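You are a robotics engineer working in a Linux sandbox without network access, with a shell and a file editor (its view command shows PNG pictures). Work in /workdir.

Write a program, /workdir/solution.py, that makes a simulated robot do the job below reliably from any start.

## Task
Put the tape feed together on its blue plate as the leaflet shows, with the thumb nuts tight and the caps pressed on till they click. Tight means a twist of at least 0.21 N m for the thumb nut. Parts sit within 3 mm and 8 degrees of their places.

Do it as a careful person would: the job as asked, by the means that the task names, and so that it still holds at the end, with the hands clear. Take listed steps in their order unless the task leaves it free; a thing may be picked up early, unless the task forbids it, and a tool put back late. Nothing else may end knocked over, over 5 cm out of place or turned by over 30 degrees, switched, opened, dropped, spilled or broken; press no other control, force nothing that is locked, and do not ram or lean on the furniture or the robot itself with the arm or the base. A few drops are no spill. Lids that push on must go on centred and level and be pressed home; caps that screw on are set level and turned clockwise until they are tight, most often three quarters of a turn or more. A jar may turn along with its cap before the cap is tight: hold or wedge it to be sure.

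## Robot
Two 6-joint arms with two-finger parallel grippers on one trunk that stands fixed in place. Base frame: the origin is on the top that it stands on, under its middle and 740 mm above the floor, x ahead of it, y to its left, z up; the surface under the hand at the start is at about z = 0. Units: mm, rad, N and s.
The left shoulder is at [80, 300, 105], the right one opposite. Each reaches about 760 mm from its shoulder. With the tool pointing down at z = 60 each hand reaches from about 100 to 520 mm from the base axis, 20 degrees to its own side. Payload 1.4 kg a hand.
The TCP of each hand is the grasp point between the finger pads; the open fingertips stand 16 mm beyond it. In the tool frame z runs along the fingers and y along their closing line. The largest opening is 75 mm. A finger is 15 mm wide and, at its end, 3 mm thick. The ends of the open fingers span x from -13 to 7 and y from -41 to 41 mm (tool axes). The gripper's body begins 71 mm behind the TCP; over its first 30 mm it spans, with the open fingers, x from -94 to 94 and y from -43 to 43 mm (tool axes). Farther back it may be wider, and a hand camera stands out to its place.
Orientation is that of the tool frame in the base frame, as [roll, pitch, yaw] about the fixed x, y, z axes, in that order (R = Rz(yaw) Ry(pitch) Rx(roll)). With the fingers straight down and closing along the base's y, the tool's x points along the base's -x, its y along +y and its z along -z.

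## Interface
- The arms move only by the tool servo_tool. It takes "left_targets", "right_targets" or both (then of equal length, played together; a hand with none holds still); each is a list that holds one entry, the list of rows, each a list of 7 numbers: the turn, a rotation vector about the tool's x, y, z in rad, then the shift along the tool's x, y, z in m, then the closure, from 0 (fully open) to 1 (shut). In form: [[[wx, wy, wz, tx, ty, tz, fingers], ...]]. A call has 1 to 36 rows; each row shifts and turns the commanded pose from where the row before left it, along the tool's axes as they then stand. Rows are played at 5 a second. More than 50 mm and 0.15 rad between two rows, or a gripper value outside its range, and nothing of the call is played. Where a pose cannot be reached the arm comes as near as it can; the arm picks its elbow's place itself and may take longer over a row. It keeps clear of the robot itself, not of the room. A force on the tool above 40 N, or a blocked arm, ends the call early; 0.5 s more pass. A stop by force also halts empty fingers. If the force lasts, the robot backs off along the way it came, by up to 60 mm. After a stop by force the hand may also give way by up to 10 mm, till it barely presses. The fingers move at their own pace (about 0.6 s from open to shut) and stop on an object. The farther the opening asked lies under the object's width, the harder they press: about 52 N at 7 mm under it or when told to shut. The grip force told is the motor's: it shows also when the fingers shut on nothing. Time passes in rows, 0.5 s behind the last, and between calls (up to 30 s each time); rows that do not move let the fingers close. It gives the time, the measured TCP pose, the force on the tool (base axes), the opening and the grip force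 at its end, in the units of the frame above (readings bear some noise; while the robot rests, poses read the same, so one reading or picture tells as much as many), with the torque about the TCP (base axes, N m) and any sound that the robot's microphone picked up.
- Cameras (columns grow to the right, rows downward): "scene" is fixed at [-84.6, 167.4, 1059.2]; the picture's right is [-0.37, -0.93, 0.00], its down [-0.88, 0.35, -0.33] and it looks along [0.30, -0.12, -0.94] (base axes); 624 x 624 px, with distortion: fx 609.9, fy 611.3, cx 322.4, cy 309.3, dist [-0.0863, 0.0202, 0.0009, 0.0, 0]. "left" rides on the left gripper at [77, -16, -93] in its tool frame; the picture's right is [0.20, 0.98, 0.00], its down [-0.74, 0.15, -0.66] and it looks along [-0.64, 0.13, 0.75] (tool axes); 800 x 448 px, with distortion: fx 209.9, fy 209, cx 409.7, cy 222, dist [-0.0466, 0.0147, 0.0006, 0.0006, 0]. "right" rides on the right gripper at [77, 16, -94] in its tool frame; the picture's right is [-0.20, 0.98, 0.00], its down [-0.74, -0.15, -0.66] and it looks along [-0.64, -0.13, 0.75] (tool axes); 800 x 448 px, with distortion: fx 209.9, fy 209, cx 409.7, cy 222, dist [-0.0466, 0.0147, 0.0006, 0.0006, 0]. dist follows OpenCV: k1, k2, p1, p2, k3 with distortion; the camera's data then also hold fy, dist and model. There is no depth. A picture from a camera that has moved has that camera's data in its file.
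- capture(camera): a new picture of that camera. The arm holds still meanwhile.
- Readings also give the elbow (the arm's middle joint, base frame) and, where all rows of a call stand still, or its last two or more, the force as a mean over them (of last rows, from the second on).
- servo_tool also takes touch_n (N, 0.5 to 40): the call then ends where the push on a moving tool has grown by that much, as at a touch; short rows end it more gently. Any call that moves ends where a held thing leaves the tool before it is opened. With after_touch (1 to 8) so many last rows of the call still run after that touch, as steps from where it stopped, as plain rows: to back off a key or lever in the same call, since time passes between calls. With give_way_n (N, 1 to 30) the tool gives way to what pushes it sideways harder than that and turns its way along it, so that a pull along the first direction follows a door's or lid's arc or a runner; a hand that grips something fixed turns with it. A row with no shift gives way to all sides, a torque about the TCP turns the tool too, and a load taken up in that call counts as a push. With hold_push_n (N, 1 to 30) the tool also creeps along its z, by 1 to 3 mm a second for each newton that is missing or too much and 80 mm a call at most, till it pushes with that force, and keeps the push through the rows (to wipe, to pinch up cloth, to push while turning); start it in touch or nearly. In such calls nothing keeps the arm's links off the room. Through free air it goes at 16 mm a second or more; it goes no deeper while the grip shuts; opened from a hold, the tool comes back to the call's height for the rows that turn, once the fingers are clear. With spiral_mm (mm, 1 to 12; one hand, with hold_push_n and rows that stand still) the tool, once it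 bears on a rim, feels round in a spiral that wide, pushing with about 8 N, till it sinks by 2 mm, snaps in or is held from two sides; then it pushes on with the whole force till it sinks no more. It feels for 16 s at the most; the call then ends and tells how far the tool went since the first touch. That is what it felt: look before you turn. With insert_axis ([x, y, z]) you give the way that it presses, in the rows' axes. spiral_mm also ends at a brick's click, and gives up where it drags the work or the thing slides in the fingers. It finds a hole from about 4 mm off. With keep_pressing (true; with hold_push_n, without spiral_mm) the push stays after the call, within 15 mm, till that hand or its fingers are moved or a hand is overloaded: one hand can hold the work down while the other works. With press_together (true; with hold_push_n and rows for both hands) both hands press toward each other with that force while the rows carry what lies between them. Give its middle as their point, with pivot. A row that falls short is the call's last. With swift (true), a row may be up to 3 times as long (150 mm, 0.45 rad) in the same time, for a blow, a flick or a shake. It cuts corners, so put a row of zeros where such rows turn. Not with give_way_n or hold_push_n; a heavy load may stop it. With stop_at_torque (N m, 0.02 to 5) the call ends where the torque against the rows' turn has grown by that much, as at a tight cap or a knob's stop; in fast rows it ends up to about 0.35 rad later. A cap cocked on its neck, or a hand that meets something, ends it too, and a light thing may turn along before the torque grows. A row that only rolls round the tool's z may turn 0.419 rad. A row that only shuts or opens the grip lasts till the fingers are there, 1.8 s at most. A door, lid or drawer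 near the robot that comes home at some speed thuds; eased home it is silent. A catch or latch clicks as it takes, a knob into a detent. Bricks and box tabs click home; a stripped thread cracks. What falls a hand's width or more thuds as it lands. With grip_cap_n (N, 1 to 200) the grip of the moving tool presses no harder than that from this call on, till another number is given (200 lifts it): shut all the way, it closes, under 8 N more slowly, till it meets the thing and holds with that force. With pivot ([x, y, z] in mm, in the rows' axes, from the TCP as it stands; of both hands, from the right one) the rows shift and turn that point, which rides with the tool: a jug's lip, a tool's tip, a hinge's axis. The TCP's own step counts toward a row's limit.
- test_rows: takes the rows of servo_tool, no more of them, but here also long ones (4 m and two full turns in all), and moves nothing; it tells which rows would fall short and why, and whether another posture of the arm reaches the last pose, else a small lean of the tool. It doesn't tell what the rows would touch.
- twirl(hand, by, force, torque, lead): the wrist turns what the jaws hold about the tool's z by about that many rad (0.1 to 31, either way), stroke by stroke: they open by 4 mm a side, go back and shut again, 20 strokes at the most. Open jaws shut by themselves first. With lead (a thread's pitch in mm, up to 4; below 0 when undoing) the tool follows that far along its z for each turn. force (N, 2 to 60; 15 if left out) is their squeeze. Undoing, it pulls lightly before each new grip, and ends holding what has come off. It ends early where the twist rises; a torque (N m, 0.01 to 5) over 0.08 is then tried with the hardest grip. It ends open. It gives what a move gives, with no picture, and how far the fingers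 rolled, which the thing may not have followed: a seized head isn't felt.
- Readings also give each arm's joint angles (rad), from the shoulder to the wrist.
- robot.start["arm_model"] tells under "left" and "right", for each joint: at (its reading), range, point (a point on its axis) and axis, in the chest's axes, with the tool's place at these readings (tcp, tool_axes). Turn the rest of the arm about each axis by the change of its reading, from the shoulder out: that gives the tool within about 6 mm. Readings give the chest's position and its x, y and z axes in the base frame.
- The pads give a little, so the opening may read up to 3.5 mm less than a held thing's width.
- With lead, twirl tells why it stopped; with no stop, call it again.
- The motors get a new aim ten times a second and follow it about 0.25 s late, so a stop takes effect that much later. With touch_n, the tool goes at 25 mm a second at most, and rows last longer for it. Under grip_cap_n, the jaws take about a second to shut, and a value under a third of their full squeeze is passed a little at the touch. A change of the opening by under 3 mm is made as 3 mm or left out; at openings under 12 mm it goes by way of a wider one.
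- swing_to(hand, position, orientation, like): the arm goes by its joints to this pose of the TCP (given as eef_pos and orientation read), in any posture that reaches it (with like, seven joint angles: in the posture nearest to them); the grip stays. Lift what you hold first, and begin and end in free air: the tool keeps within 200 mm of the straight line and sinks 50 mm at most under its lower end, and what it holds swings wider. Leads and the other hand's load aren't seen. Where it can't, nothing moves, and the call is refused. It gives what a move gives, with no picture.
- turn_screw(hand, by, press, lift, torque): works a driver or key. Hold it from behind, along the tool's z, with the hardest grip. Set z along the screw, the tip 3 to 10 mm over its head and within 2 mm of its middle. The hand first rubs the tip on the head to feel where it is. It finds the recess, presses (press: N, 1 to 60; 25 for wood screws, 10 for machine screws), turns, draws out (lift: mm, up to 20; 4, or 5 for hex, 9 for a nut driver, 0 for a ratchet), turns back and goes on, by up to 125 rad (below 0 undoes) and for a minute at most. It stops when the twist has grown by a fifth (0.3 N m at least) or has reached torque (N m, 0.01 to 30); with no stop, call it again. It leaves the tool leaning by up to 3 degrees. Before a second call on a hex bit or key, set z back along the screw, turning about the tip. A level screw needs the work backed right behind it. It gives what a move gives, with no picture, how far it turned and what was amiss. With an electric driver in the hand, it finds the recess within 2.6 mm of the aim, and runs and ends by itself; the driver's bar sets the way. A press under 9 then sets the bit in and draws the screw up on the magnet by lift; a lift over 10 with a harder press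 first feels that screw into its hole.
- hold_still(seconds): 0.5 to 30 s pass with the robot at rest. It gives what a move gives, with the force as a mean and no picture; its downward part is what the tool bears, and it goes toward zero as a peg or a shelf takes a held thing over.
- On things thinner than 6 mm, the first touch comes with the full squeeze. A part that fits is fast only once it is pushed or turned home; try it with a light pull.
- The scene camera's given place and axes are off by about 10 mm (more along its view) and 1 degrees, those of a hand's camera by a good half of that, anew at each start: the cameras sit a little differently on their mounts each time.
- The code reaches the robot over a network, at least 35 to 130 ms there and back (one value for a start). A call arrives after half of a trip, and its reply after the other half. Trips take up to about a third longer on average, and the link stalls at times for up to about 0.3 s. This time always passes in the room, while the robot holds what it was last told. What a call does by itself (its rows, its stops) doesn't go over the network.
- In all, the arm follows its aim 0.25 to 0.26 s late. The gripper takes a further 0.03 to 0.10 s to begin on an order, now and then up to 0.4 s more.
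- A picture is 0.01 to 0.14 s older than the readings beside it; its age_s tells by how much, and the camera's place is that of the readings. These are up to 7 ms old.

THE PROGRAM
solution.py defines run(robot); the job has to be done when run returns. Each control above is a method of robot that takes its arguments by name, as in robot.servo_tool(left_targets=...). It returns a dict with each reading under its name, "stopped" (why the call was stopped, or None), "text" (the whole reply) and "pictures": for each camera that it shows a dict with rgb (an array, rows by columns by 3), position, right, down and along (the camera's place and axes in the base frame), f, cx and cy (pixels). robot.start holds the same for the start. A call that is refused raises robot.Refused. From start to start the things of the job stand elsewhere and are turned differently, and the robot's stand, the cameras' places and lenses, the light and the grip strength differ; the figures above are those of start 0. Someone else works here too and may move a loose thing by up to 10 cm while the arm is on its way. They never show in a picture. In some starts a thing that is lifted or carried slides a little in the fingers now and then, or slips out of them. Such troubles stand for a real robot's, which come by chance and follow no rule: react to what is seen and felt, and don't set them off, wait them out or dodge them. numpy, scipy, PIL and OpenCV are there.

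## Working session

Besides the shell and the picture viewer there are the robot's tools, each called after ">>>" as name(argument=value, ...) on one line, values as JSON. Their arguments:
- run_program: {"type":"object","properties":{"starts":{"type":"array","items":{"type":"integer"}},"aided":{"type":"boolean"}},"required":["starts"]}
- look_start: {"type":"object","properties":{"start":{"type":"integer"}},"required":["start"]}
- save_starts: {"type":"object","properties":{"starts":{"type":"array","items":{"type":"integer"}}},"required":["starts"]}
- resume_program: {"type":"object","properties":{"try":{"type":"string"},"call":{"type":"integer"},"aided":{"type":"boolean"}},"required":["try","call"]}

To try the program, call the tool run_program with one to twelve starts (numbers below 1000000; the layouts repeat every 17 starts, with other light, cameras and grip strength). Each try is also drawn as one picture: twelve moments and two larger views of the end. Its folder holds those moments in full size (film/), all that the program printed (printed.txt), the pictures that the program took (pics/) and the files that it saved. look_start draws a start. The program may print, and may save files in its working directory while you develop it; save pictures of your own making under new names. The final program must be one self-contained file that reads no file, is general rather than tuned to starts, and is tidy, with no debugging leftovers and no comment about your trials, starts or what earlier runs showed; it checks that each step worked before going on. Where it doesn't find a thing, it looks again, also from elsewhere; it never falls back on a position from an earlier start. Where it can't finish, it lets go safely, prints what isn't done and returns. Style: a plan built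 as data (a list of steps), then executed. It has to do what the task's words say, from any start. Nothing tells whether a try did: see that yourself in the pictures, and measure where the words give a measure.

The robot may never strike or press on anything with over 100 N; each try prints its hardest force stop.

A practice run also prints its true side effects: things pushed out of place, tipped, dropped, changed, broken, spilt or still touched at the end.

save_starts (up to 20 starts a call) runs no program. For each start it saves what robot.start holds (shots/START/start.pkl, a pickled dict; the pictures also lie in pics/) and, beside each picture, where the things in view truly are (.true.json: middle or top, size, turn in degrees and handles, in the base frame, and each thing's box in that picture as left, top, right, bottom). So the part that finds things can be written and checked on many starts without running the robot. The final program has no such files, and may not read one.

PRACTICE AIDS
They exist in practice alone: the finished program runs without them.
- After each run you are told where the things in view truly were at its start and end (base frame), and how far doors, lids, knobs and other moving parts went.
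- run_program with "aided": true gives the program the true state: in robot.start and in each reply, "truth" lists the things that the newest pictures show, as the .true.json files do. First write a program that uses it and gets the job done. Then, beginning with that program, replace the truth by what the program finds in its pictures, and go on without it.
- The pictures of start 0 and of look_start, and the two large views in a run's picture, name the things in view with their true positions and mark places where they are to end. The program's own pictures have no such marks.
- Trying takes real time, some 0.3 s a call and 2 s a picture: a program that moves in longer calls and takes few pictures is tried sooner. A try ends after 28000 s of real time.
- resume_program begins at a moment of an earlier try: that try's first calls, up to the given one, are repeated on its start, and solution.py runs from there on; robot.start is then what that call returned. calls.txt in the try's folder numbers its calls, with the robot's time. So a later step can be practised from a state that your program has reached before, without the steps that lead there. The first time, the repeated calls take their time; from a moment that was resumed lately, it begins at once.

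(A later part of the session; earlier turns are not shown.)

```bash
cd /workdir && cat src/e_hand.py src/f_bench.py
```

```text
# ---------------------------------------------------------------- moving a hand

DOWN = np.diag([-1.0, 1.0, -1.0])
SHOULDER = Shape([block(-35, 56, -33, 33, 68, 125), block(-35, 42, -22, 22, 125, 220)])


class Mishap(Exception):
    """Something did not work out as it should."""


class Slip(Mishap):
    """A part has fallen out of the fingers."""


def leaning(bearing, lean):
    """The turn that swings the fingertips of a hanging tool toward that bearing."""
    return turn(heading(bearing - np.pi / 2) * lean)


def clearance(points, obstacles, floor=-1.0):
    return min(body.gap(points, floor) for body in obstacles)


class Hand:
    """One arm with its gripper and camera. It is given true poses, and commands those that the motors read."""

    def __init__(self, robot, side, calibration):
        self.robot, self.side, self.calibration = robot, side, calibration
        self.chain = calibration.chains[side]
        self.base = self.chain.points[0] * (1, 1, 0)
        self.outward = np.sign(self.base[1])
        self.reply = robot.start
        self.command = self.read
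        self.asked = WIDEST
        self.load = None
        self.heard = ''

    def reading(self, name):
        return self.reply[f'{self.side}_{name}']

    @property
    def read(self):
        return read_pose(self.reply, self.side)

    @property
    def angles(self):
        return np.array(self.reading('joint angles'))[JOINTS]

    @property
    def pose(self):
        return self.calibration.tool(self.side, self.read, self.angles)

    @property
    def push(self):
        """The force with which the tool bears down."""
        return self.reading('force')[2]

    def hanging(self, bearing, radius, height, roll=0.0, lean=0.0):
        """A pose of the tool, told from the arm's base."""
        return Pose(self.base + radius * heading(bearing) + height * UP,
                    leaning(bearing, lean) @ turn(UP * (bearing + roll)) @ DOWN)

    def solve(self, pose, near=None, slack=0.03):
        """The joint readings at which the tool truly has this pose, or None."""
        true = self.chain.solve(self.calibration.stand.inverse @ pose, near)
        if true is None:
            return None
        read = true - self.calibration.errors(self.side, true)
        return read if self.slack(read) > slack else None

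    def slack(self, read):
        """How far the joints are from their ends at these readings, both as read and truly."""
        return min(self.chain.slack(read), self.chain.slack(read + self.calibration.errors(self.side, read)) + 0.02)

    def as_read(self, pose):
        """How a true pose would be read."""
        angles = self.solve(pose, slack=-1)
        if angles is None:
            raise Mishap('a pose is out of reach')
        return self.chain.forward(angles)[0]

    def shoulder(self, angles):
        return Body(SHOULDER, Pose.upright(self.base, angles[0] * self.chain.axes[0, 2]))

    def hull(self, opening):
        return gripper_points(round(opening), self.outward)

    def points(self):
        """Points on the gripper and on what it holds, in the tool frame."""
        return np.vstack([self.hull(self.reading('opening')), self.load.points if self.load else self.hull(self.asked)])

    def play(self, poses, speed=200.0, rest=0, **options):
        """Takes the commanded pose through these poses. Tells whether nothing cut the move short."""
        rows, closure = [], 1 - self.asked / WIDEST
        longest = np.array([speed / 5, 0.3 if options.get('swift') else 0.145])
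        for goal in poses:
            count = int((np.linalg.norm(self.command.twist_to(goal).reshape(2, 3), axis=1) / longest).max()) + 1
            for left in range(count, 0, -1):
                shift, spin = self.command.twist_to(goal).reshape(2, 3) @ self.command.R / left
                shift, spin = shift.round(1), spin.round(4)
                rows.append([*spin, *(shift / 1000), closure])
                self.command = self.command @ Pose(shift, turn(spin))
        rows = np.array(rows + [[0, 0, 0, 0, 0, 0, closure]] * rest).tolist()
        return all(self.call(**{self.side + '_targets': [rows[first:first + 36]]}, **options)
                   for first in range(0, len(rows), 36))

    def call(self, **arguments):
        self.reply = self.robot.servo_tool(**arguments)
        text = self.reply['text']
        self.heard += ''.join(line for line in text.splitlines() if line.startswith('heard'))
        cut = bool(self.reply['stopped']) or 'now the measured' in text or 'out of reach' in text
        if cut:
            self.command = self.read
        if self.load and ('left the tool' in text or self.reading('opening') < 10):
            name, self.load = self.load.shape.name, None
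            raise Slip(f'the {name} slipped out of the fingers')
        return not cut

    def trim(self):
        """In free air: the command is known only by adding up rows, so it is drawn toward the pose that is read."""
        self.command = self.command.nudged(self.command.twist_to(self.read) / 2)

    def step_to(self, pose, **options):
        """Moves the command by as much as the tool lacks to this pose, so that the arm's lag is made up for."""
        return self.play([self.command.nudged(self.as_read(self.pose).twist_to(self.as_read(pose)))], **options)

    def settle(self, pose, within=1.0, tries=4):
        """Steps toward a pose in free air till the tool is that near it."""
        for _ in range(tries):
            miss = self.pose.twist_to(pose)
            if np.linalg.norm(miss[:3]) < within and np.linalg.norm(miss[3:]) < 0.015 * within:
                return
            if not self.step_to(pose, speed=60) or np.linalg.norm(self.reading('force')) > 20:
                raise Mishap('the hand met something')

    def rise(self, by):
        """Goes straight up by that much, or as far as the joints allow."""
        poses = (self.pose.shifted(UP * up) for up in np.arange(by, 2, -4))
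        pose = next((pose for pose in poses if self.solve(pose, slack=0.015) is not None), None)
        if pose:
            self.step_to(pose, speed=100)

    def grip(self, opening):
        self.asked = float(np.clip(opening, 0, WIDEST))
        self.play([], rest=1)
        return self.reading('opening')

    def lifted(self, pose, height):
        """Joint readings for a pose taken up to that height, leaning outward and rolled as far as the wrist needs it."""
        bearing, spot = self.chain.bearing(pose.p), np.r_[pose.p[:2], max(pose.p[2], height)]
        options = (self.solve(Pose(spot, leaning(bearing, lean) @ turn(UP * roll) @ pose.R), slack=0.06)
                   for roll in (0, 0.2, -0.2) for lean in np.arange(0, 0.7, 0.08))
        return next((angles for angles in options if angles is not None), None)

    def routes(self, goal):
        """Ways to a pose, from the lowest up, as joint readings."""
        end = self.solve(goal, slack=0.01)
        if end is None:
            raise Mishap('a pose is out of reach')
        for radius, height in itertools.product((None, 280), (0, 80, 115, 145, 180)):
            stops = [self.lifted(pose, height) for pose in (self.pose, goal) if pose.p[2] < height or radius]
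            if radius:
                stops[1:1] = [self.lifted(self.hanging(self.chain.bearing(pose.p), radius, 130), height)
                              for pose in (self.pose, goal)]
            if all(stop is not None for stop in stops):
                stops = [self.angles, *stops, end]
                yield np.vstack([np.linspace(a, b, int(np.abs(b - a).max() / 0.09) + 2)[1:] for a, b in zip(stops, stops[1:])])

    def keeps_clear(self, goal, then):
        """Whether the robot tells that it can go to a pose and on to a second one without meeting itself."""
        route = next(self.routes(goal))[::-3][::-1]
        poses = [self.command, *(self.chain.forward(angles)[0] for angles in route), self.as_read(then)]
        steps = [a.inverse @ b for a, b in zip(poses, poses[1:])]
        rows = np.array([[*turn_vector(step.R), *(step.p / 1000), 1 - self.asked / WIDEST] for step in steps])
        return 'fall short' not in self.robot.test_rows(**{self.side + '_targets': [rows.tolist()]})['text']

    def travel(self, goal, obstacles):
        """Goes to a pose through free air, by the first way that leaves room enough."""
        points, ways = self.points(), []
        needed = min(14, *(clearance(pose(points), obstacles) - 2 for pose in (self.pose, goal)))
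        for route in self.routes(goal):
            swept = [self.calibration.forward(self.side, angles)(points) for angles in route]
            ways.append((clearance(np.vstack(swept), obstacles), route))
            if ways[-1][0] >= needed:
                break
        room, route = max(ways, key=lambda way: way[0])
        if room < min(needed, 4):
            raise Mishap('there is no free way for the hand')
        self.trim()
        if not self.play([self.chain.forward(angles)[0] for angles in route], rest=1):
            raise Mishap('the hand was stopped on its way')
        self.trim()

    def look(self):
        picture = self.robot.capture(camera=self.side)['pictures'][self.side]
        return Shot(picture, self.pose @ self.calibration.mount(self.side))

    def screens(self):
        """What of the hand's own hides things from its camera."""
        held = [Body(self.load.shape, self.pose @ self.load.pose)] if self.load else []
        return [Body(fingers(self.reading('opening')), self.pose)] + held

    def check_load(self, shot):
        """Finds how the held part sits between the fingers. A soft part's size tells nothing of its distance."""
        kind, tool = self.load.shape, self.pose
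        axes = np.kron(np.eye(2), tool.R)
        prior = axes @ stiffness([4, 1, 0.05 if kind.soft else 3], [0.015, 0.04, 0.03]) @ axes.T
        fits = []
        for reach in (6, 20, 45):
            fits.append(best_fit(shot, Body(kind, tool @ self.load.pose), prior, self.screens()[:1], reach))
            if fits[-1].support > 0.75:
                break
        fit = max(fits, key=lambda fit: fit.support)
        if fit.support < 0.55:
            raise Mishap(f'the {kind.name} does not sit in the fingers as it should')
        self.load.pose = tool.inverse @ fit.pose


# ---------------------------------------------------------------- what is where

# Views of the plate from which an arm is calibrated: swing toward the arm's own side, distance short of the plate's
# middle, height, roll toward that side, and lean.
PLATE_VIEWS = ((0, 70, 135, 0, 0.25), (0, 50, 125, 0.7, 0.2), (0, 150, 130, 0, 0), (0, 50, 125, -0.7, 0.2),
               (0, 190, 200, 0, 0.55), (0.7, 130, 135, -1.3, 0.15), (0.45, 50, 130, -1.5, 0.2), (0, 0, 115, -1.3, 0.2),
               (0, -20, 120, 0, 0.4), (0, 0, 115, 1.3, 0.2), (-0.4, 110, 130, 1.1, 0.15))
# Views from which a hand looks for a part: bearing and roll toward its own side, and distance from its base.
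SEARCH_VIEWS = ((-1.0, 0, 230), (-0.6, 0, 370), (0, 0, 370), (0.5, 0, 330), (0.2, 0, 220), (-0.5, 0, 220),
                (-0.6, 1.8, 210), (0.7, -1.8, 210))
TRUNK = Body(Shape([Drum(53, 0, 58), Drum(39, 58, 110), Drum(25, 110, 400)]), Pose())
PEDESTAL = Shape([Drum(35, 0, 140), Drum(25, 140, 220)])
LOW_AIR = Body(Shape([block(-300, 900, -900, 900, -20, 40)]), Pose())
SURE = 0.7


class Bench:
    """The two hands and all that is known of the things on the top."""

    def __init__(self, robot):
        self.robot, self.scene, self.scene_pose = robot, None, None
        self.calibration = Calibration(robot.start, self.spot_plate())
        self.hands = [Hand(robot, side, self.calibration) for side in SIDES]
        self.fixtures = [TRUNK] + [Body(PEDESTAL, Pose(hand.base)) for hand in self.hands]
        self.kinds, self.loose, self.seated = list(KINDS), [], []
        self.out, self.spurned = list(self.hands), []

    def spot_plate(self):
        """The plate's rough pose, by the first camera that shows it; its posts tell which way round it lies."""
        for picture in (self.robot.start['pictures'][camera] for camera in ('scene', *SIDES)):
            shot = Shot(picture, camera_pose(picture))
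            rough = find_plate(shot)
            if rough:
                plates = [Body(PLATE, rough @ Pose.upright((0, 0, 0), yaw)) for yaw in (0, np.pi)]
                return max(plates, key=lambda plate: best_fit(shot, plate, camera_doubt(shot, plate, 15, 0.03)).support).pose
        raise Mishap('the blue plate is not in sight')

    def assembly(self):
        """The plate and the parts that are on it."""
        plate = self.calibration.plate
        return [Body(PLATE, plate)] + [Body(part.shape, plate @ part.pose) for part in self.seated]

    def obstacles(self, but=None):
        return self.fixtures + self.assembly() + [part for part in self.loose if part is not but]

    def park(self, keep=None):
        """Swings the arms out to their sides."""
        for hand in [hand for hand in self.out if hand is not keep]:
            hand.travel(hand.hanging(1.25 * hand.outward, 270, 175, lean=0.3), self.obstacles() + [LOW_AIR])
            self.out.remove(hand)

    def send(self, hand, goal):
        """Takes a hand to a pose, with the other one out of its way."""
        self.park(keep=hand)
        self.out = [hand]
        hand.travel(goal, self.obstacles() + [LOW_AIR])

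    def get_ready(self):
        """Calibrates both arms and the scene camera on the plate, and takes stock of the top."""
        leaflet = find_leaflet([view for hand in self.hands for view in self.calibrate(hand)])
        if leaflet:
            self.fixtures.append(Body(LEAFLET, self.calibration.plate @ leaflet))
        self.park()
        first, picture = self.robot.start['pictures']['scene'], self.robot.capture(camera='scene')['pictures']['scene']
        shot, plate = Shot(picture, camera_pose(picture)), self.assembly()[0]
        seen = best_fit(shot, plate, camera_doubt(shot, plate, 12, 0.017), (), 12, self.calibration.first_plate).pose
        self.scene_pose = plate.pose @ seen.inverse @ shot.pose
        self.scene = Shot(picture, self.scene_pose)
        self.take_in(Shot(first, self.scene_pose))
        self.take_in(self.scene)

    def calibrate(self, hand):
        """Looks at the plate from many sides, and yields each shot of it, with its screens, in the plate's frame."""
        count = 0
        for swing, short, height, roll, lean in PLATE_VIEWS:
            middle = self.calibration.plate.p
            poses = (hand.hanging(hand.chain.bearing(middle) + swing * hand.outward, radius, height, roll * hand.outward, lean)
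                     for radius in np.arange(flat_gap(middle, hand.base) - short, 150, -15))
            pose = next((pose for pose in poses if hand.solve(pose, slack=0.08) is not None), None)
            if pose is None or clearance(pose(hand.points()), self.fixtures) < AMPLE:
                continue
            self.send(hand, pose)
            shot = hand.look()
            if count < 4:
                self.fit_fingers(hand, shot, first=count == 0)
            plate = self.fit_plate(hand, shot, rough=count < 3)
            if plate:
                count, shot.pose = count + 1, plate.inverse @ shot.pose
                yield shot, [Body(screen.shape, plate.inverse @ screen.pose) for screen in hand.screens()]
        if count < 4:
            raise Mishap(f'the {hand.side} hand could not make out the plate')

    def fit_fingers(self, hand, shot, first):
        """Finds how the camera sits on the gripper."""
        shot.pose = self.calibration.mount(hand.side)
        fit = fit_body(shot, Body(fingers(hand.reading('opening')), Pose()), stiffness(5, 0.01), (),
                       (25, 12, 5) if first else (5,),
                       select=lambda p: (p[:, 0] > -47) & (p[:, 2] > -53) & ((p[:, 0] < 6.9) | (np.abs(p[:, 1]) > 39.5)))
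        if fit.colour > 0.7:
            self.calibration.add(hand.side, fit, shot.pose)
        shot.pose = hand.pose @ self.calibration.mount(hand.side)

    def fit_plate(self, hand, shot, rough=False):
        """The plate's pose as this view has it, or None. The view adds to the calibration."""
        plate, *parts = self.assembly()
        screens = hand.screens() + parts + self.loose
        if rough:
            prior, patch = camera_doubt(shot, plate, 25, 0.06), find_plate(shot)
            starts = [plate.pose] + ([Pose(patch.p, plate.pose.R)] if patch else [])
            fits = [best_fit(shot, plate, prior, screens, 40, start) for start in starts]
            fits = [best_fit(shot, plate, prior, screens, 12, fit.pose) for fit in fits]
            fit = max(fits, key=lambda fit: fit.support)
        else:
            fit = best_fit(shot, plate, camera_doubt(shot, plate, 2.5, 0.01), screens)
        if fit.support < 0.6:
            return None
        in_view = shot.pose.inverse @ fit.pose
        self.calibration.add(hand.side, fit, shot.pose, (hand.read, hand.angles))
        shot.pose = hand.pose @ self.calibration.mount(hand.side)
        return shot.pose @ in_view

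    def take_in(self, shot, screens=(), grain=3.0, expected=()):
        """Brings the list of loose parts up to date with a picture, and gives those that it shows."""
        screens = [*screens, *self.assembly(), *self.fixtures[3:]]
        found = find_parts(shot, self.kinds, self.assembly()[0], screens, grain, expected)
        self.loose = [part for part in self.loose if not self.is_gone(shot, part, screens, grain)]
        for part in found:
            earlier = [other for other in self.loose if flat_gap(other.middle, part.middle) < 17]
            if all(other in expected or part.score / part.grain > 0.9 * other.score / other.grain for other in earlier):
                part.score = max([part.score] + [(part.score + 2 * other.score) / 3
                                                 for other in earlier if other.shape is part.shape])
                self.loose = [other for other in self.loose if other not in earlier] + [part]
        self.loose = [part for part in self.loose if part not in expected]
        return found

    @staticmethod
    def is_gone(shot, part, screens, grain):
        """Whether the picture shows the bare top or plate where the part should be."""
        if shot.grain(part.middle) > grain or any(screen.cuts(shot.pose.p, part.middle[None], 3)[0] for screen in screens):
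            return False
        return shot.from_above('top blue', part.points[None]).mean() > 0.95

    def sightings(self, kind, score=SURE):
        """The loose parts of a kind; those on their side if none stands upright. Far from the plate they count for less."""
        seen = [part for part in self.loose if kind in (part.shape, part.shape.upright)
                and part.score * (1 if flat_gap(part.middle, self.calibration.plate.p) < 500 else 0.6) > score]
        return [part for part in seen if part.shape is kind] or seen

    def survey(self, kind):
        """Looks over the top from above for a part of this kind, which may have tipped over."""
        if kind.on_its_side not in self.kinds:
            self.kinds.append(kind.on_its_side)
        self.park()
        self.scene = Shot(self.robot.capture(camera='scene')['pictures']['scene'], self.scene_pose)
        self.take_in(self.scene)

    def search(self, kind):
        """Looks for a kind of part from above, then with each hand's camera, till one is found."""
        self.survey(kind)
        views = [(hand, hand.hanging(bearing * hand.outward, radius, 140, roll * hand.outward, 0.2))
                 for hand in self.hands[::-1] for bearing, roll, radius in SEARCH_VIEWS]
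        for hand, pose in views:
            if self.sightings(kind):
                return
            if hand.solve(pose) is not None and clearance(pose(hand.points()), self.obstacles()) > 10:
                with suppress(Mishap):
                    hand.asked = WIDEST
                    self.send(hand, pose)
                    self.take_in(hand.look(), hand.screens(), 2.2)

    def free_spots(self, kind):
        """Places on the bare top with room for a part and the fingers round it."""
        ring = np.vstack([circle(0, 0, 0, r, 6)[0] for r in np.linspace(8, kind.bounds[1][0] + 16, 4)])
        spots = [np.array([x, y, 0.0]) for x in range(140, 500, 25) for y in range(-450, 451, 25)]
        return [spot for spot in spots if self.scene.from_above('top', (spot + ring)[None]).mean() > 0.97
                and clearance(spot + ring + 3 * UP, self.obstacles()) > 8]
```

```bash
cd /workdir && cat src/g_plan.py; cat src/i_run.py
```

```text
# ---------------------------------------------------------------- choosing a grasp

LEANS = (0.0, 0.12, 0.24, 0.36, 0.48, 0.6, 0.7, -0.2, -0.4, -0.57)
# A part on its side is taken with one of these leans and left with the other; from there it drops upright.
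RIGHTING = (-0.57, 0.7)
DETOUR = 3.0


@dataclass(eq=False)
class Hold:
    """A hand with a grip on a kind of part, and the tool's pose in that part's frame."""
    hand: Hand
    kind: Kind
    grip: Grip
    tool: Pose

    @property
    def lean(self):
        return np.pi - self.tool.tilt

    @property
    def wide(self):
        """The opening with which the fingers come down round a loose part."""
        return min(self.grip.width + self.grip.spare, WIDEST)

    @property
    def narrow(self):
        """The opening with which they leave a part."""
        return min(self.grip.width + 12, WIDEST)

    @property
    def hover(self):
        """How far above the grip the fingertips are clear of all loose parts."""
        return 54 - self.grip.tips

    @property
    def shut(self):
        return self.grip.width - (3.5 if self.kind.soft else 9)

    @property
    def raised(self):
        """The pose in which this hold leaves a part that lay on its side to drop upright, or None."""
        if not self.kind.upright or abs(self.tool.R[0, 2] + np.sin(-RIGHTING[0] if self.grip.yaw == 0 else RIGHTING[1])) > 0.01:
            return None
        R = turn([0, RIGHTING[0] - RIGHTING[1], 0])
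        return Pose(-UP * (self.kind.points @ R[2]).min(), R)

    def as_held(self):
        """The hold as the part has come to sit in the fingers."""
        return replace(self, tool=self.hand.load.pose.inverse)


def holds(hands, kind, grips):
    """All the ways to hold a part by these grips, with the tool leaning about its closing line."""
    for hand, grip, lean in itertools.product(hands, grips, LEANS):
        R = turn(UP * grip.yaw) @ leaning(0, lean) @ DOWN
        tips = UP * (grip.tips + FINGER_FRONT * abs(np.sin(lean))) - grip.back * heading(grip.yaw)
        yield Hold(hand, kind, grip, Pose(tips - R @ (0.5, 0, FINGER_TIP), R))


@dataclass
class Stance:
    """A part's pose, turned as suits the hand that takes or leaves it there, and how awkward that is."""
    cost: float = np.inf
    pose: Pose = None


def stance_cost(bench, hold, pose, rise, opening, but=None):
    """How awkward it is to bring the hand straight down by the rise, to the part at this pose."""
    hand, tool = hold.hand, pose @ hold.tool
    top = hand.solve(tool.shifted(UP * rise))
    bottom = None if top is None else hand.solve(tool, top)
    if bottom is None:
        return np.inf
    swept = np.vstack([tool(hand.hull(opening)) + UP * up for up in np.linspace(0, rise, 4)])
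    room = min(clearance(swept, bench.obstacles(but), floor=pose.p[2] + hold.grip.tips),
               hand.shoulder(bottom).gap(swept, 0) + 7)
    slack = min(hand.slack(top), hand.slack(bottom))
    grudge = sum(cost for other, failed, cost in bench.spurned
                 if other is hand and np.linalg.norm(tool.twist_to(failed) / np.repeat([20, 0.15], 3)) < 1)
    return 15 * max(0.12 - slack, 0) + 0.03 * max(14 - room, 0) ** 2 + grudge if room > 2.5 else np.inf


def best_stance(bench, hold, spot, rise, opening, twist=Pose(), but=None, any_way=False):
    """The handiest of the ways that a part at this spot may be taken to face, with the twist on top."""
    ahead, best = hold.hand.chain.bearing(spot.p) - hold.tool.yaw, Stance()
    if hold.kind.round or any_way:
        rolls = np.arange(-7, 8) * 0.27
    else:
        rolls = wrap(spot.yaw + np.arange(0, 2 * np.pi, hold.kind.period) - ahead)
    for roll in sorted(rolls, key=abs):
        cost = 0.5 * abs(roll) + 1.5 * hold.lean + 2 * abs(hold.grip.skew) + 4 * abs(hold.grip.slant)
        if cost > best.cost:
            break
        pose = Pose.upright(spot.p, ahead + roll) @ twist
        best = min(best, Stance(cost + stance_cost(bench, hold, pose, rise, opening, but), pose), key=lambda s: s.cost)
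    return best


def at_loose_part(bench, hold, part):
    return best_stance(bench, hold, part.pose, hold.hover, hold.wide, hold.grip.twist, part)


def at_free_spot(bench, hold, spot):
    return best_stance(bench, hold, spot, hold.hover, hold.wide)


def at_post(bench, hold, step):
    """Where the part is to end. A nut needs room to be turned, too."""
    stance = best_stance(bench, hold, bench.calibration.plate @ step.place, step.entry - step.seat + 16, hold.narrow)
    if step.kind is NUT and stance.pose:
        low, high = stroke_range(bench, hold, stance.pose)
        stance.cost += max(3.6 - (high - low), 0) ** 2 + 15 * max(hold.lean - 0.24, 0)
    return stance


def at_righting(bench, hold):
    """Where a part that lay on its side is stood up."""
    spots = handy_spots(bench, hold.kind, [hold])[:12] if hold.raised else []
    return min((best_stance(bench, hold, Pose(spot), hold.hover, hold.wide, hold.raised, any_way=True) for spot in spots),
               key=lambda stance: stance.cost, default=Stance())


def stroke_range(bench, hold, pose):
    """How far each way the hand can turn round a nut that sits at this pose."""
    points, obstacles, ends = hold.hand.hull(hold.grip.width + 18), bench.obstacles(), []

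    def is_free(angle):
        tool = Pose.upright(pose.p, pose.yaw + angle) @ hold.tool
        return (all(hold.hand.solve(tool.shifted(UP * up), slack=0.06) is not None for up in (0, 10))
                and clearance(tool(points), obstacles, floor=pose.p[2] + hold.grip.tips) > 4)

    for way in (-1, 1):
        ends.append(way * 0.2 * sum(1 for _ in itertools.takewhile(is_free, way * 0.2 * np.arange(1, 20))))
    return ends


def handy_spots(bench, kind, some_holds):
    """The free spots on the top, those first that suit all these holds and lie near the plate."""
    def awkwardness(spot):
        aside = max(abs(spot[1] - bench.calibration.plate.p[1]) - 230, 0)
        return sum(abs(flat_gap(spot, hold.hand.base) - 300) for hold in some_holds) + 4 * aside
    return sorted(bench.free_spots(kind), key=awkwardness)


def plan_spot(bench, first, second):
    """A place on the top where a part can be left from one hold and taken with another."""
    best, kind = Stance(), first.kind
    for count, spot in enumerate(handy_spots(bench, kind, [first, second])[:40]):
        for yaw in [0] if kind.round else np.arange(0, kind.period, np.pi / 6):
            leave, take = (at_free_spot(bench, hold, Pose.upright(spot, yaw)) for hold in (first, second))
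            if leave.cost + take.cost < best.cost:
                best = Stance(leave.cost + take.cost, leave.pose)
        if count >= 5 and best.cost < 3:
            break
    return best


@dataclass
class Move:
    """A loose part, how to take it, and where to leave it: on its post, or on the top to be taken anew."""
    cost: float
    part: Part
    hold: Hold
    source: Pose
    target: Pose
    final: bool


def plan_move(bench, step, parts):
    """The easiest way to bring one of these parts nearer to its post, or None."""
    kind = parts[0].shape
    gives = {hold: at_righting(bench, hold) if kind.upright else at_post(bench, hold, step)
             for hold in holds(bench.hands, kind, kind.grips)}
    takes = [(at_loose_part(bench, hold, part), hold, part) for part in parts for hold in gives]
    moves = [Move(take.cost + gives[hold].cost + 0.3 * (hold.hand not in bench.out) + 2 * (1 - part.score),
                  part, hold, take.pose, gives[hold].pose, not kind.upright) for take, hold, part in takes]
    if min(take.cost for take, _, _ in takes) > DETOUR:
        takes += [(at_loose_part(bench, hold, part), hold, part)
                  for part in parts for hold in holds(bench.hands, kind, kind.makeshifts)]
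    take, first, part = min(takes, key=lambda entry: entry[0].cost)
    second = min(gives, key=lambda hold: gives[hold].cost)
    detour = take.cost + gives[second].cost + DETOUR
    if detour + 1 < min(move.cost for move in moves):
        spot = plan_spot(bench, first, second)
        moves.append(Move(detour + spot.cost, part, first, take.pose, spot.pose, False))
    return min((move for move in moves if move.cost < np.inf), key=lambda move: move.cost, default=None)


def allowed_move(bench, step, parts):
    """The easiest move with which the arm keeps clear of the robot itself, or None."""
    for _ in range(20):
        move = plan_move(bench, step, parts)
        if move is None:
            break
        hand, tool = move.hold.hand, move.source @ move.hold.tool
        bench.park(keep=hand)
        hand.asked = move.hold.wide
        if hand.keeps_clear(tool.shifted(UP * move.hold.hover), tool):
            return move
        bench.spurned.append((hand, tool, np.inf))
    return None


# ---------------------------------------------------------------- the plan

@dataclass(frozen=True)
class Step:
    """A part goes on a post of the plate.

    seat is the height of its foot when it is home, entry that of the post's tip, and loose how far above its seat
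    it comes to rest before it is fastened.
    """
    kind: Kind
    where: str
    at: tuple
    seat: float
    entry: float
    fasten: callable = leave_loose
    loose: float = 0.0

    @property
    def place(self):
        return Pose((*self.at, self.seat))

    def __str__(self):
        return f'{self.kind.name} on the {self.where}'


PLAN = [
    Step(BUSH, 'far axle', FAR_AXLE, 12, 70.4),
    Step(BUSH, 'near axle', NEAR_AXLE, 12, 70.4),
    Step(WASHER, 'spindle', SPINDLE, 12, 74.9),
    Step(PLATTER, 'spindle', SPINDLE, 20, 74.9),
    Step(PINCH_ROLLER, 'far axle', FAR_AXLE, 22, 70.4),
    Step(DRIVE_ROLLER, 'near axle', NEAR_AXLE, 22, 70.4),
    Step(GUIDE_ROLLER, 'far guide post', FAR_GUIDE, 20, 53.5),
    Step(GUIDE_ROLLER, 'near guide post', NEAR_GUIDE, 20, 53.5),
    Step(REEL, 'platter', SPINDLE, 23, 74.9),
    Step(BRIDGE, 'axles', tuple(np.mean([NEAR_AXLE, FAR_AXLE], axis=0)), 44.4, 70.4),
    Step(KEEPER, 'spindle', SPINDLE, 43, 74.9),
    Step(TAPE_GUIDE, 'pins', tuple(np.mean(PINS, axis=0)), 12, 27),
    Step(CAP, 'far guide post', FAR_GUIDE, 45, 53.5, press_home, 2.5),
    Step(CAP, 'near guide post', NEAR_GUIDE, 45, 53.5, press_home, 2.5),
    Step(NUT, 'spindle', SPINDLE, 58.7, 74.9, screw_down, 8),
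    Step(NUT, 'far axle', FAR_AXLE, 54.6, 70.4, screw_down, 8),
    Step(NUT, 'near axle', NEAR_AXLE, 54.6, 70.4, screw_down, 8),
]


def next_move(bench, step):
    """The next move for a step; a part that is not in sight or in reach is looked for."""
    for score in (SURE, SURE, 0):
        parts = bench.sightings(step.kind, score)
        move = allowed_move(bench, step, parts) if parts else None
        if move:
            return move
        if score:
            bench.search(step.kind)
    raise Mishap(f'no {step.kind.name} was found within reach')


def fetch(bench, step):
    """Gets the step's part into a hand that can put it on. Gives the move."""
    for _ in range(10):
        move = next_move(bench, step)
        try:
            pick_up(bench, move)
            if move.final:
                return move
            set_down(bench, move.hold, move.target)
        except Mishap as mishap:
            print(f'{step}: {mishap}')
            recover(bench, move.hold, move.source)
            if isinstance(mishap, Slip):
                bench.survey(step.kind)
    raise Mishap(f'the {step.kind.name} could not be picked up')


def carry_out(bench, step):
    """Does a step, and again or from where it got to, till a look shows the part fastened in its place.

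    A look from above tells heights only roughly, so it counts for less once the hand has felt the part home again.
    """
    height = None
    for leeway in (4.5, 6, 7, 7, 7):
        fastened = taken_off = False
        if height is None:
            move = fetch(bench, step)
            hold, pose = move.hold, move.target
        hold.hand.heard = ''
        try:
            if height is None:
                pose = thread_on(bench, step, hold)
            else:
                take_on_post(bench, step, hold, pose, height)
            step.fasten(bench, hold, pose)
            fastened = True
            let_go(hold, step.entry - step.seat + 14)
        except Mishap as mishap:
            print(f'{step}: {mishap}')
            taken_off = hold.hand.load is not None
            recover(bench, hold, pose)
        height = None if taken_off else inspect(bench, step, hold, pose)
        if height is None and not taken_off:
            bench.survey(step.kind)
        if height is not None and abs(height) < leeway and (fastened or step.fasten is leave_loose):
            bench.seated.append(Body(step.kind, step.place))
            return
    raise Mishap(f'the {step.kind.name} is not home')


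def withdraw(bench):
    """Leaves the hands empty and clear of the work."""
    for hand in bench.out:
        if hand.load:
            height = hand.pose(hand.load.points)[:, 2].min()
            lower(hand, (hand.pose @ hand.load.pose).shifted(-UP * height), height)
            hand.load = None
            hand.grip(hand.reading('opening') + 12)
        hand.rise(88 - hand.pose(hand.points())[:, 2].min())
    bench.park()


def run(robot):
    bench, left = None, list(PLAN)
    try:
        bench = Bench(robot)
        bench.get_ready()
        while left:
            carry_out(bench, left[0])
            left.pop(0)
        print('The tape feed is put together.')
    except (Mishap, robot.Refused) as trouble:
        print(f'Stopped: {trouble}. Not done: ' + '; '.join(map(str, left)) + '.')
    try:
        if bench:
            withdraw(bench)
    except (Mishap, robot.Refused) as trouble:
        print(f'The hands could not be taken clear: {trouble}.')
```

```bash
cd /workdir && cat src/h_steps.py; grep -v '^[0-9]* \[[-0-9, ]*\] *$' /tmp/mc.txt | cut -c1-220 | tail -30
```

```text
# ---------------------------------------------------------------- taking and leaving parts

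TOUCH = 5.0
# How far the tool truly stays behind its reading, for each newton that it pushes with.
GIVE = 0.15


def pick_up(bench, move):
    """Takes a loose part, once a look from close by has shown it where the hand can get at it."""
    hold, hand, kind = move.hold, move.hold.hand, move.hold.kind

    def facing(part):
        yaw = (move.source @ hold.grip.twist.inverse).yaw
        return Pose.upright(part.pose.p, yaw + (0 if kind.round else wrap(part.pose.yaw - yaw, kind.period))) @ hold.grip.twist

    hand.asked = hold.wide
    bench.send(hand, (move.source @ hold.tool).shifted(UP * hold.hover))
    bench.take_in(hand.look(), hand.screens(), 1.5, [move.part])
    part = next((part for part in bench.loose if part.shape is kind and flat_gap(part.pose.p, move.part.pose.p) < 20), None)
    if (part is None or abs(wrap(facing(part).yaw - move.source.yaw)) > 1
            or stance_cost(bench, hold, facing(part), hold.hover - 10, hold.wide, part) == np.inf):
        raise Mishap(f'the {kind.name} is not where it was seen before')
    goal = facing(part) @ hold.tool
    hand.settle(goal.shifted(UP * (kind.height + 8 - hold.grip.tips)), 2.0)
    if not hand.step_to(goal.shifted(UP * 6), speed=60) or hand.push > TOUCH:
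        raise Mishap(f'the fingers met something on their way down to the {kind.name}')
    seen = match_part(hand.look(), part, hand.screens(), 8)
    bench.loose.remove(part)
    if seen.score < 0.15 or flat_gap(seen.pose.p, part.pose.p) > 8:
        raise Mishap(f'the {kind.name} is not between the fingers')
    take_hold(hold, reach_round(hold, facing(seen)))
    hand.rise(hold.hover)
    if move.final:
        hand.check_load(hand.look())


def reach_round(hold, pose):
    """Takes the open fingers down round a part. Gives its pose, raised if their tips found the ground higher."""
    hand, goal = hold.hand, pose @ hold.tool
    hand.settle(goal.shifted(UP * 6), 1.5)
    for _ in range(3):
        if not hand.step_to(goal, speed=30) or hand.push > TOUCH:
            return pose.shifted(UP * (hand.pose.p[2] - goal.p[2] + hold.grip.tips))
        if hand.pose.p[2] < goal.p[2] + 1.2:
            break
    return pose


def take_hold(hold, pose):
    """Shuts the fingers on the part at that pose."""
    hand = hold.hand
    opening = hand.grip(hold.shut)
    play = 8 if hold.kind.upright or hold.grip.slant else 0
    if not -3.4 - play < opening - hold.grip.width < 2.5 + play or hand.reading('gripper_force') < 3:
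        raise Mishap(f'the fingers did not shut on the {hold.kind.name} as they should')
    held = hand.pose.inverse @ pose
    hand.load = Body(hold.kind, Pose(held.p * (1, 0, 1), held.R))


def lower(hand, pose, top):
    """Lowers the held part to a pose, step by step. Gives how far above it the part was stopped.

    Round the height top above that pose, where the part may meet something, short steps keep it true.
    """
    axis, lack = pose.R[:, 2] if pose.tilt < 0.1 else UP, 0

    def height():
        return axis @ (hand.pose(hand.load.pose.p) - pose.p)

    while lack < 6 and hand.push < 14 and height() > 1:
        before = height()
        stride = 2 if before > top - 2 else min(8, before + 2)
        if not hand.step_to(pose.shifted(axis * (before - stride)) @ hand.load.pose.inverse, speed=25):
            break
        lack = max(0, lack + stride - (before - height()) - 0.5)
    return height()


def let_go(hold, rise):
    hold.hand.load = None
    hold.hand.grip(hold.narrow)
    hold.hand.rise(rise)


def set_down(bench, hold, pose):
    """Leaves the held part on the top. One that lay on its side and is left raised drops upright."""
    hand = hold.hand
    bench.send(hand, pose.shifted(UP * hold.hover) @ hand.load.pose.inverse)
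    hand.settle(pose.shifted(UP * 12) @ hand.load.pose.inverse, 2.5)
    if lower(hand, pose, 4) > 7:
        hand.rise(hold.hover)
        raise Mishap(f'something lies where the {hold.kind.name} was to be set down')
    if pose.tilt < 0.1:
        bench.loose.append(Part(hold.kind, pose, 1.0, 3.0))
    else:
        spot = Pose.upright(pose.p * (1, 1, 0), pose.yaw - hold.kind.upright.grips[-1].yaw)
        bench.loose.append(Part(hold.kind.upright, spot, 1.0, 3.0))
    let_go(hold, hold.hover)


def recover(bench, hold, pose):
    """After a mishap with a part at that pose: takes the hand up clear, and sets down what it still holds."""
    hand = hold.hand
    bench.spurned.append((hand, pose @ hold.tool, 2.0))
    for _ in range(4):
        with suppress(Mishap):
            if not hand.load:
                hand.grip(max(hand.asked, hold.narrow))
            over_plate = clearance(hand.pose.p[None] * (1, 1, 0), bench.assembly()[:1]) < 10
            hand.rise((88 if over_plate else 54) - hand.pose(hand.points())[:, 2].min())
            if not hand.load:
                return
            held = hold.as_held()
            spot = plan_spot(bench, held, held).pose
            if spot is None:
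                break
            bench.spurned.append((hand, spot @ held.tool, 2.0))
            set_down(bench, held, spot)
            bench.spurned.pop()
            return
    raise Mishap(f'the {hold.kind.name} could not be set down')


# ---------------------------------------------------------------- putting parts on their posts

# Where the part is aimed at each try, in the tool's x and y from where the camera puts the post.
PROBES = ((0, 0), (0, 0), (1.3, 0), (-1.3, 0), (0, 1.2), (0, -1.2), (2.5, 0), (-2.5, 0), (0, 0), (0, 0))
PITCH, TIGHT = 1.25, 0.42


def thread_on(bench, step, hold):
    """Brings the held part over its post and lowers it; where it catches, it is lifted and aimed anew.

    Gives the pose at which the part is home, as last seen.
    """
    hand, top = hold.hand, step.entry - step.seat
    pose = at_post(bench, hold.as_held(), step).pose
    if pose is None:
        raise Mishap(f'the {step.kind.name} sits too far askew in the fingers')
    place = bench.calibration.plate.inverse @ pose
    bench.send(hand, pose.shifted(UP * (top + 16)) @ hand.load.pose.inverse)
    for probe in PROBES:
        hand.step_to(pose.shifted(UP * (top + 11)) @ hand.load.pose.inverse, speed=40)
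        shot = hand.look()
        hand.check_load(shot)
        pose = (bench.fit_plate(hand, shot) or bench.calibration.plate) @ place
        aim = pose.shifted(hand.pose.R[:, :2] @ probe * (1, 1, 0))
        short = lower(hand, aim @ Pose(UP * step.loose), top - step.loose)
        if short < 3:
            return pose
        top = short + step.loose + GIVE * hand.push
        hand.step_to(aim @ Pose(UP * (top + 3)) @ hand.load.pose.inverse, speed=30)
    raise Mishap(f'the {step.kind.name} does not go on')


def leave_loose(bench, hold, pose):
    """Such a part needs no more than to lie in its place."""


def press_home(bench, hold, pose):
    """Presses the cap down till it clicks: from the grip first, then with the shut fingertips on its top."""
    hand = hold.hand

    def press(tool, force):
        for _ in range(10):
            if 'snap' in hand.heard or hand.push > force:
                break
            if not hand.step_to(Pose(np.r_[tool.p[:2], hand.pose.p[2] - 3], tool.R), speed=15):
                break
        return 'snap' in hand.heard

    if press(pose @ hand.load.pose.inverse, 20):
        return
    let_go(hold, CAP.height + 6)
    tool = (pose @ hold.tool).shifted(UP * (CAP.height + 5 - hold.grip.tips))
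    hand.settle(tool.shifted(UP * 3), 2.0)
    hand.grip(0)
    hand.settle(tool)
    if not press(tool, 30):
        raise Mishap('the cap did not click')


def screw_down(bench, hold, pose):
    """Turns the nut clockwise, stroke by stroke, till it is tight."""
    hand = hold.hand
    low, high = stroke_range(bench, hold, pose)
    height, hand.load = (pose.inverse @ hand.pose @ hand.load.pose).p[2] + GIVE * hand.push, None

    def tool(angle, lift=0.0):
        return pose @ Pose.upright(UP * (height + lift), angle) @ hold.tool

    def angle_now():
        return (low + high) / 2 + wrap(hand.pose.yaw - hold.tool.yaw - pose.yaw - (low + high) / 2)

    def sweep(end, lift, stride, **options):
        angles = np.linspace(angle_now(), end, int(abs(end - angle_now()) / stride) + 2)[1:]
        return hand.play([hand.as_read(tool(angle, lift)) for angle in angles], **options)

    turned = 0.0
    while turned < 75:
        start = angle_now()
        free = sweep(low, -2.0, 0.13, stop_at_torque=0.25)
        if not free and 'torque' not in str(hand.reply['stopped']):
            raise Mishap('the hand lost its hold on the thumb nut')
        if not free and angle_now() > low + 0.3 and tighten(hand, pose):
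            return
        turned += max(start - angle_now(), 1.0)
        height = max(0.0, height - PITCH * (start - angle_now()) / (2 * np.pi))
        hand.grip(hold.grip.width + 18)
        hand.trim()
        if not sweep(high, 5.0, 0.26, swift=True, rest=2):
            raise Mishap('the hand was stopped beside the thumb nut')
        hand.settle(tool(high), 2.0, 3)
        hand.trim()
        take_hold(hold, pose)
        hand.load = None
    raise Mishap('the thumb nut does not get tight')


def tighten(hand, pose):
    """Twists the nut on in small steps. Tells whether the twist rose to well over what counts as tight."""
    for _ in range(10):
        if not hand.step_to(pose @ Pose.upright((0, 0, 0), -0.03) @ pose.inverse @ hand.pose, rest=2):
            return False
        if hand.reading('wrist_torque')[2] > TIGHT:
            return True
    return False


def height_on_post(bench, step, hand, pose):
    """How far above its place a look shows the part on its post, or None."""
    shot, place = hand.look(), bench.calibration.plate.inverse @ pose
    bench.seated.append(Body(step.kind, place))
    plate = bench.fit_plate(hand, shot) or bench.calibration.plate
    bench.seated.pop()
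    screens, prior = hand.screens() + bench.assembly(), stiffness([0.5, 0.5, 8], 0.015)
    for up in np.arange(0, step.entry - step.seat, 6):
        fit = best_fit(shot, Body(step.kind, plate @ place.shifted(UP * up)), prior, screens)
        miss = ((plate @ place).inverse @ fit.pose).p
        if fit.support > 0.65 and fit.colour > 0.2 and fit.share > 0.25 and np.hypot(*miss[:2]) < 3:
            return miss[2]
    return None


def inspect(bench, step, hold, pose):
    """Looks for the part on its post, and from both sides too if it is not seen there. Gives its height, or None."""
    hand, rise = hold.hand, step.entry - step.seat + 16
    for roll in (0, 0.7, -0.7):
        view = (pose @ Pose.upright(UP * rise, roll)) @ hold.tool
        with suppress(Mishap):
            if np.linalg.norm(hand.pose.twist_to(view) / np.repeat([20, 0.3], 3)) > 1:
                bench.send(hand, view)
            height = height_on_post(bench, step, hand, pose)
            if height is not None:
                return height
    return None


def take_on_post(bench, step, hold, pose, height):
    """Takes hold of a part that sits on its post but is not home, and lowers it."""
    hand, part = hold.hand, pose.shifted(UP * height)
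    hand.asked = hold.wide
    bench.send(hand, pose.shifted(UP * (step.entry - step.seat + 16)) @ hold.tool)
    hand.settle(part.shifted(UP * (step.kind.height + 6 - hold.grip.tips)) @ hold.tool, 2.0)
    take_hold(hold, reach_round(hold, part))
    if lower(hand, pose @ Pose(UP * step.loose), height) > 3:
        raise Mishap(f'the {step.kind.name} sticks on its post')


27 [315, 19] WAY(in) pinch roller[60, -96]
29 [415, -180] pinch roller[613, -550] c7
37 [315, 19] WAY(carry) tape guide[83, -216]; WAY(carry) tape guide[83, -216]
57 [315, 19] relay tape guide[572, -233] c10
66 [415, 119] bridge[631, -145] c5
73 [365, 19] relay bridge[468, -20] c8
91 [365, -80] tape guide[566, -497] c5
93 [415, 169] NOPLAN pinch roller[[672, -115]]; FAIL
96 [365, 69] tape guide[592, -344] c5
109 [365, 19] tape guide[593, -403] c5
129 [365, -30] relay tape guide[593, -285] c10
130 [365, 19] tape guide[601, -259] c5
```

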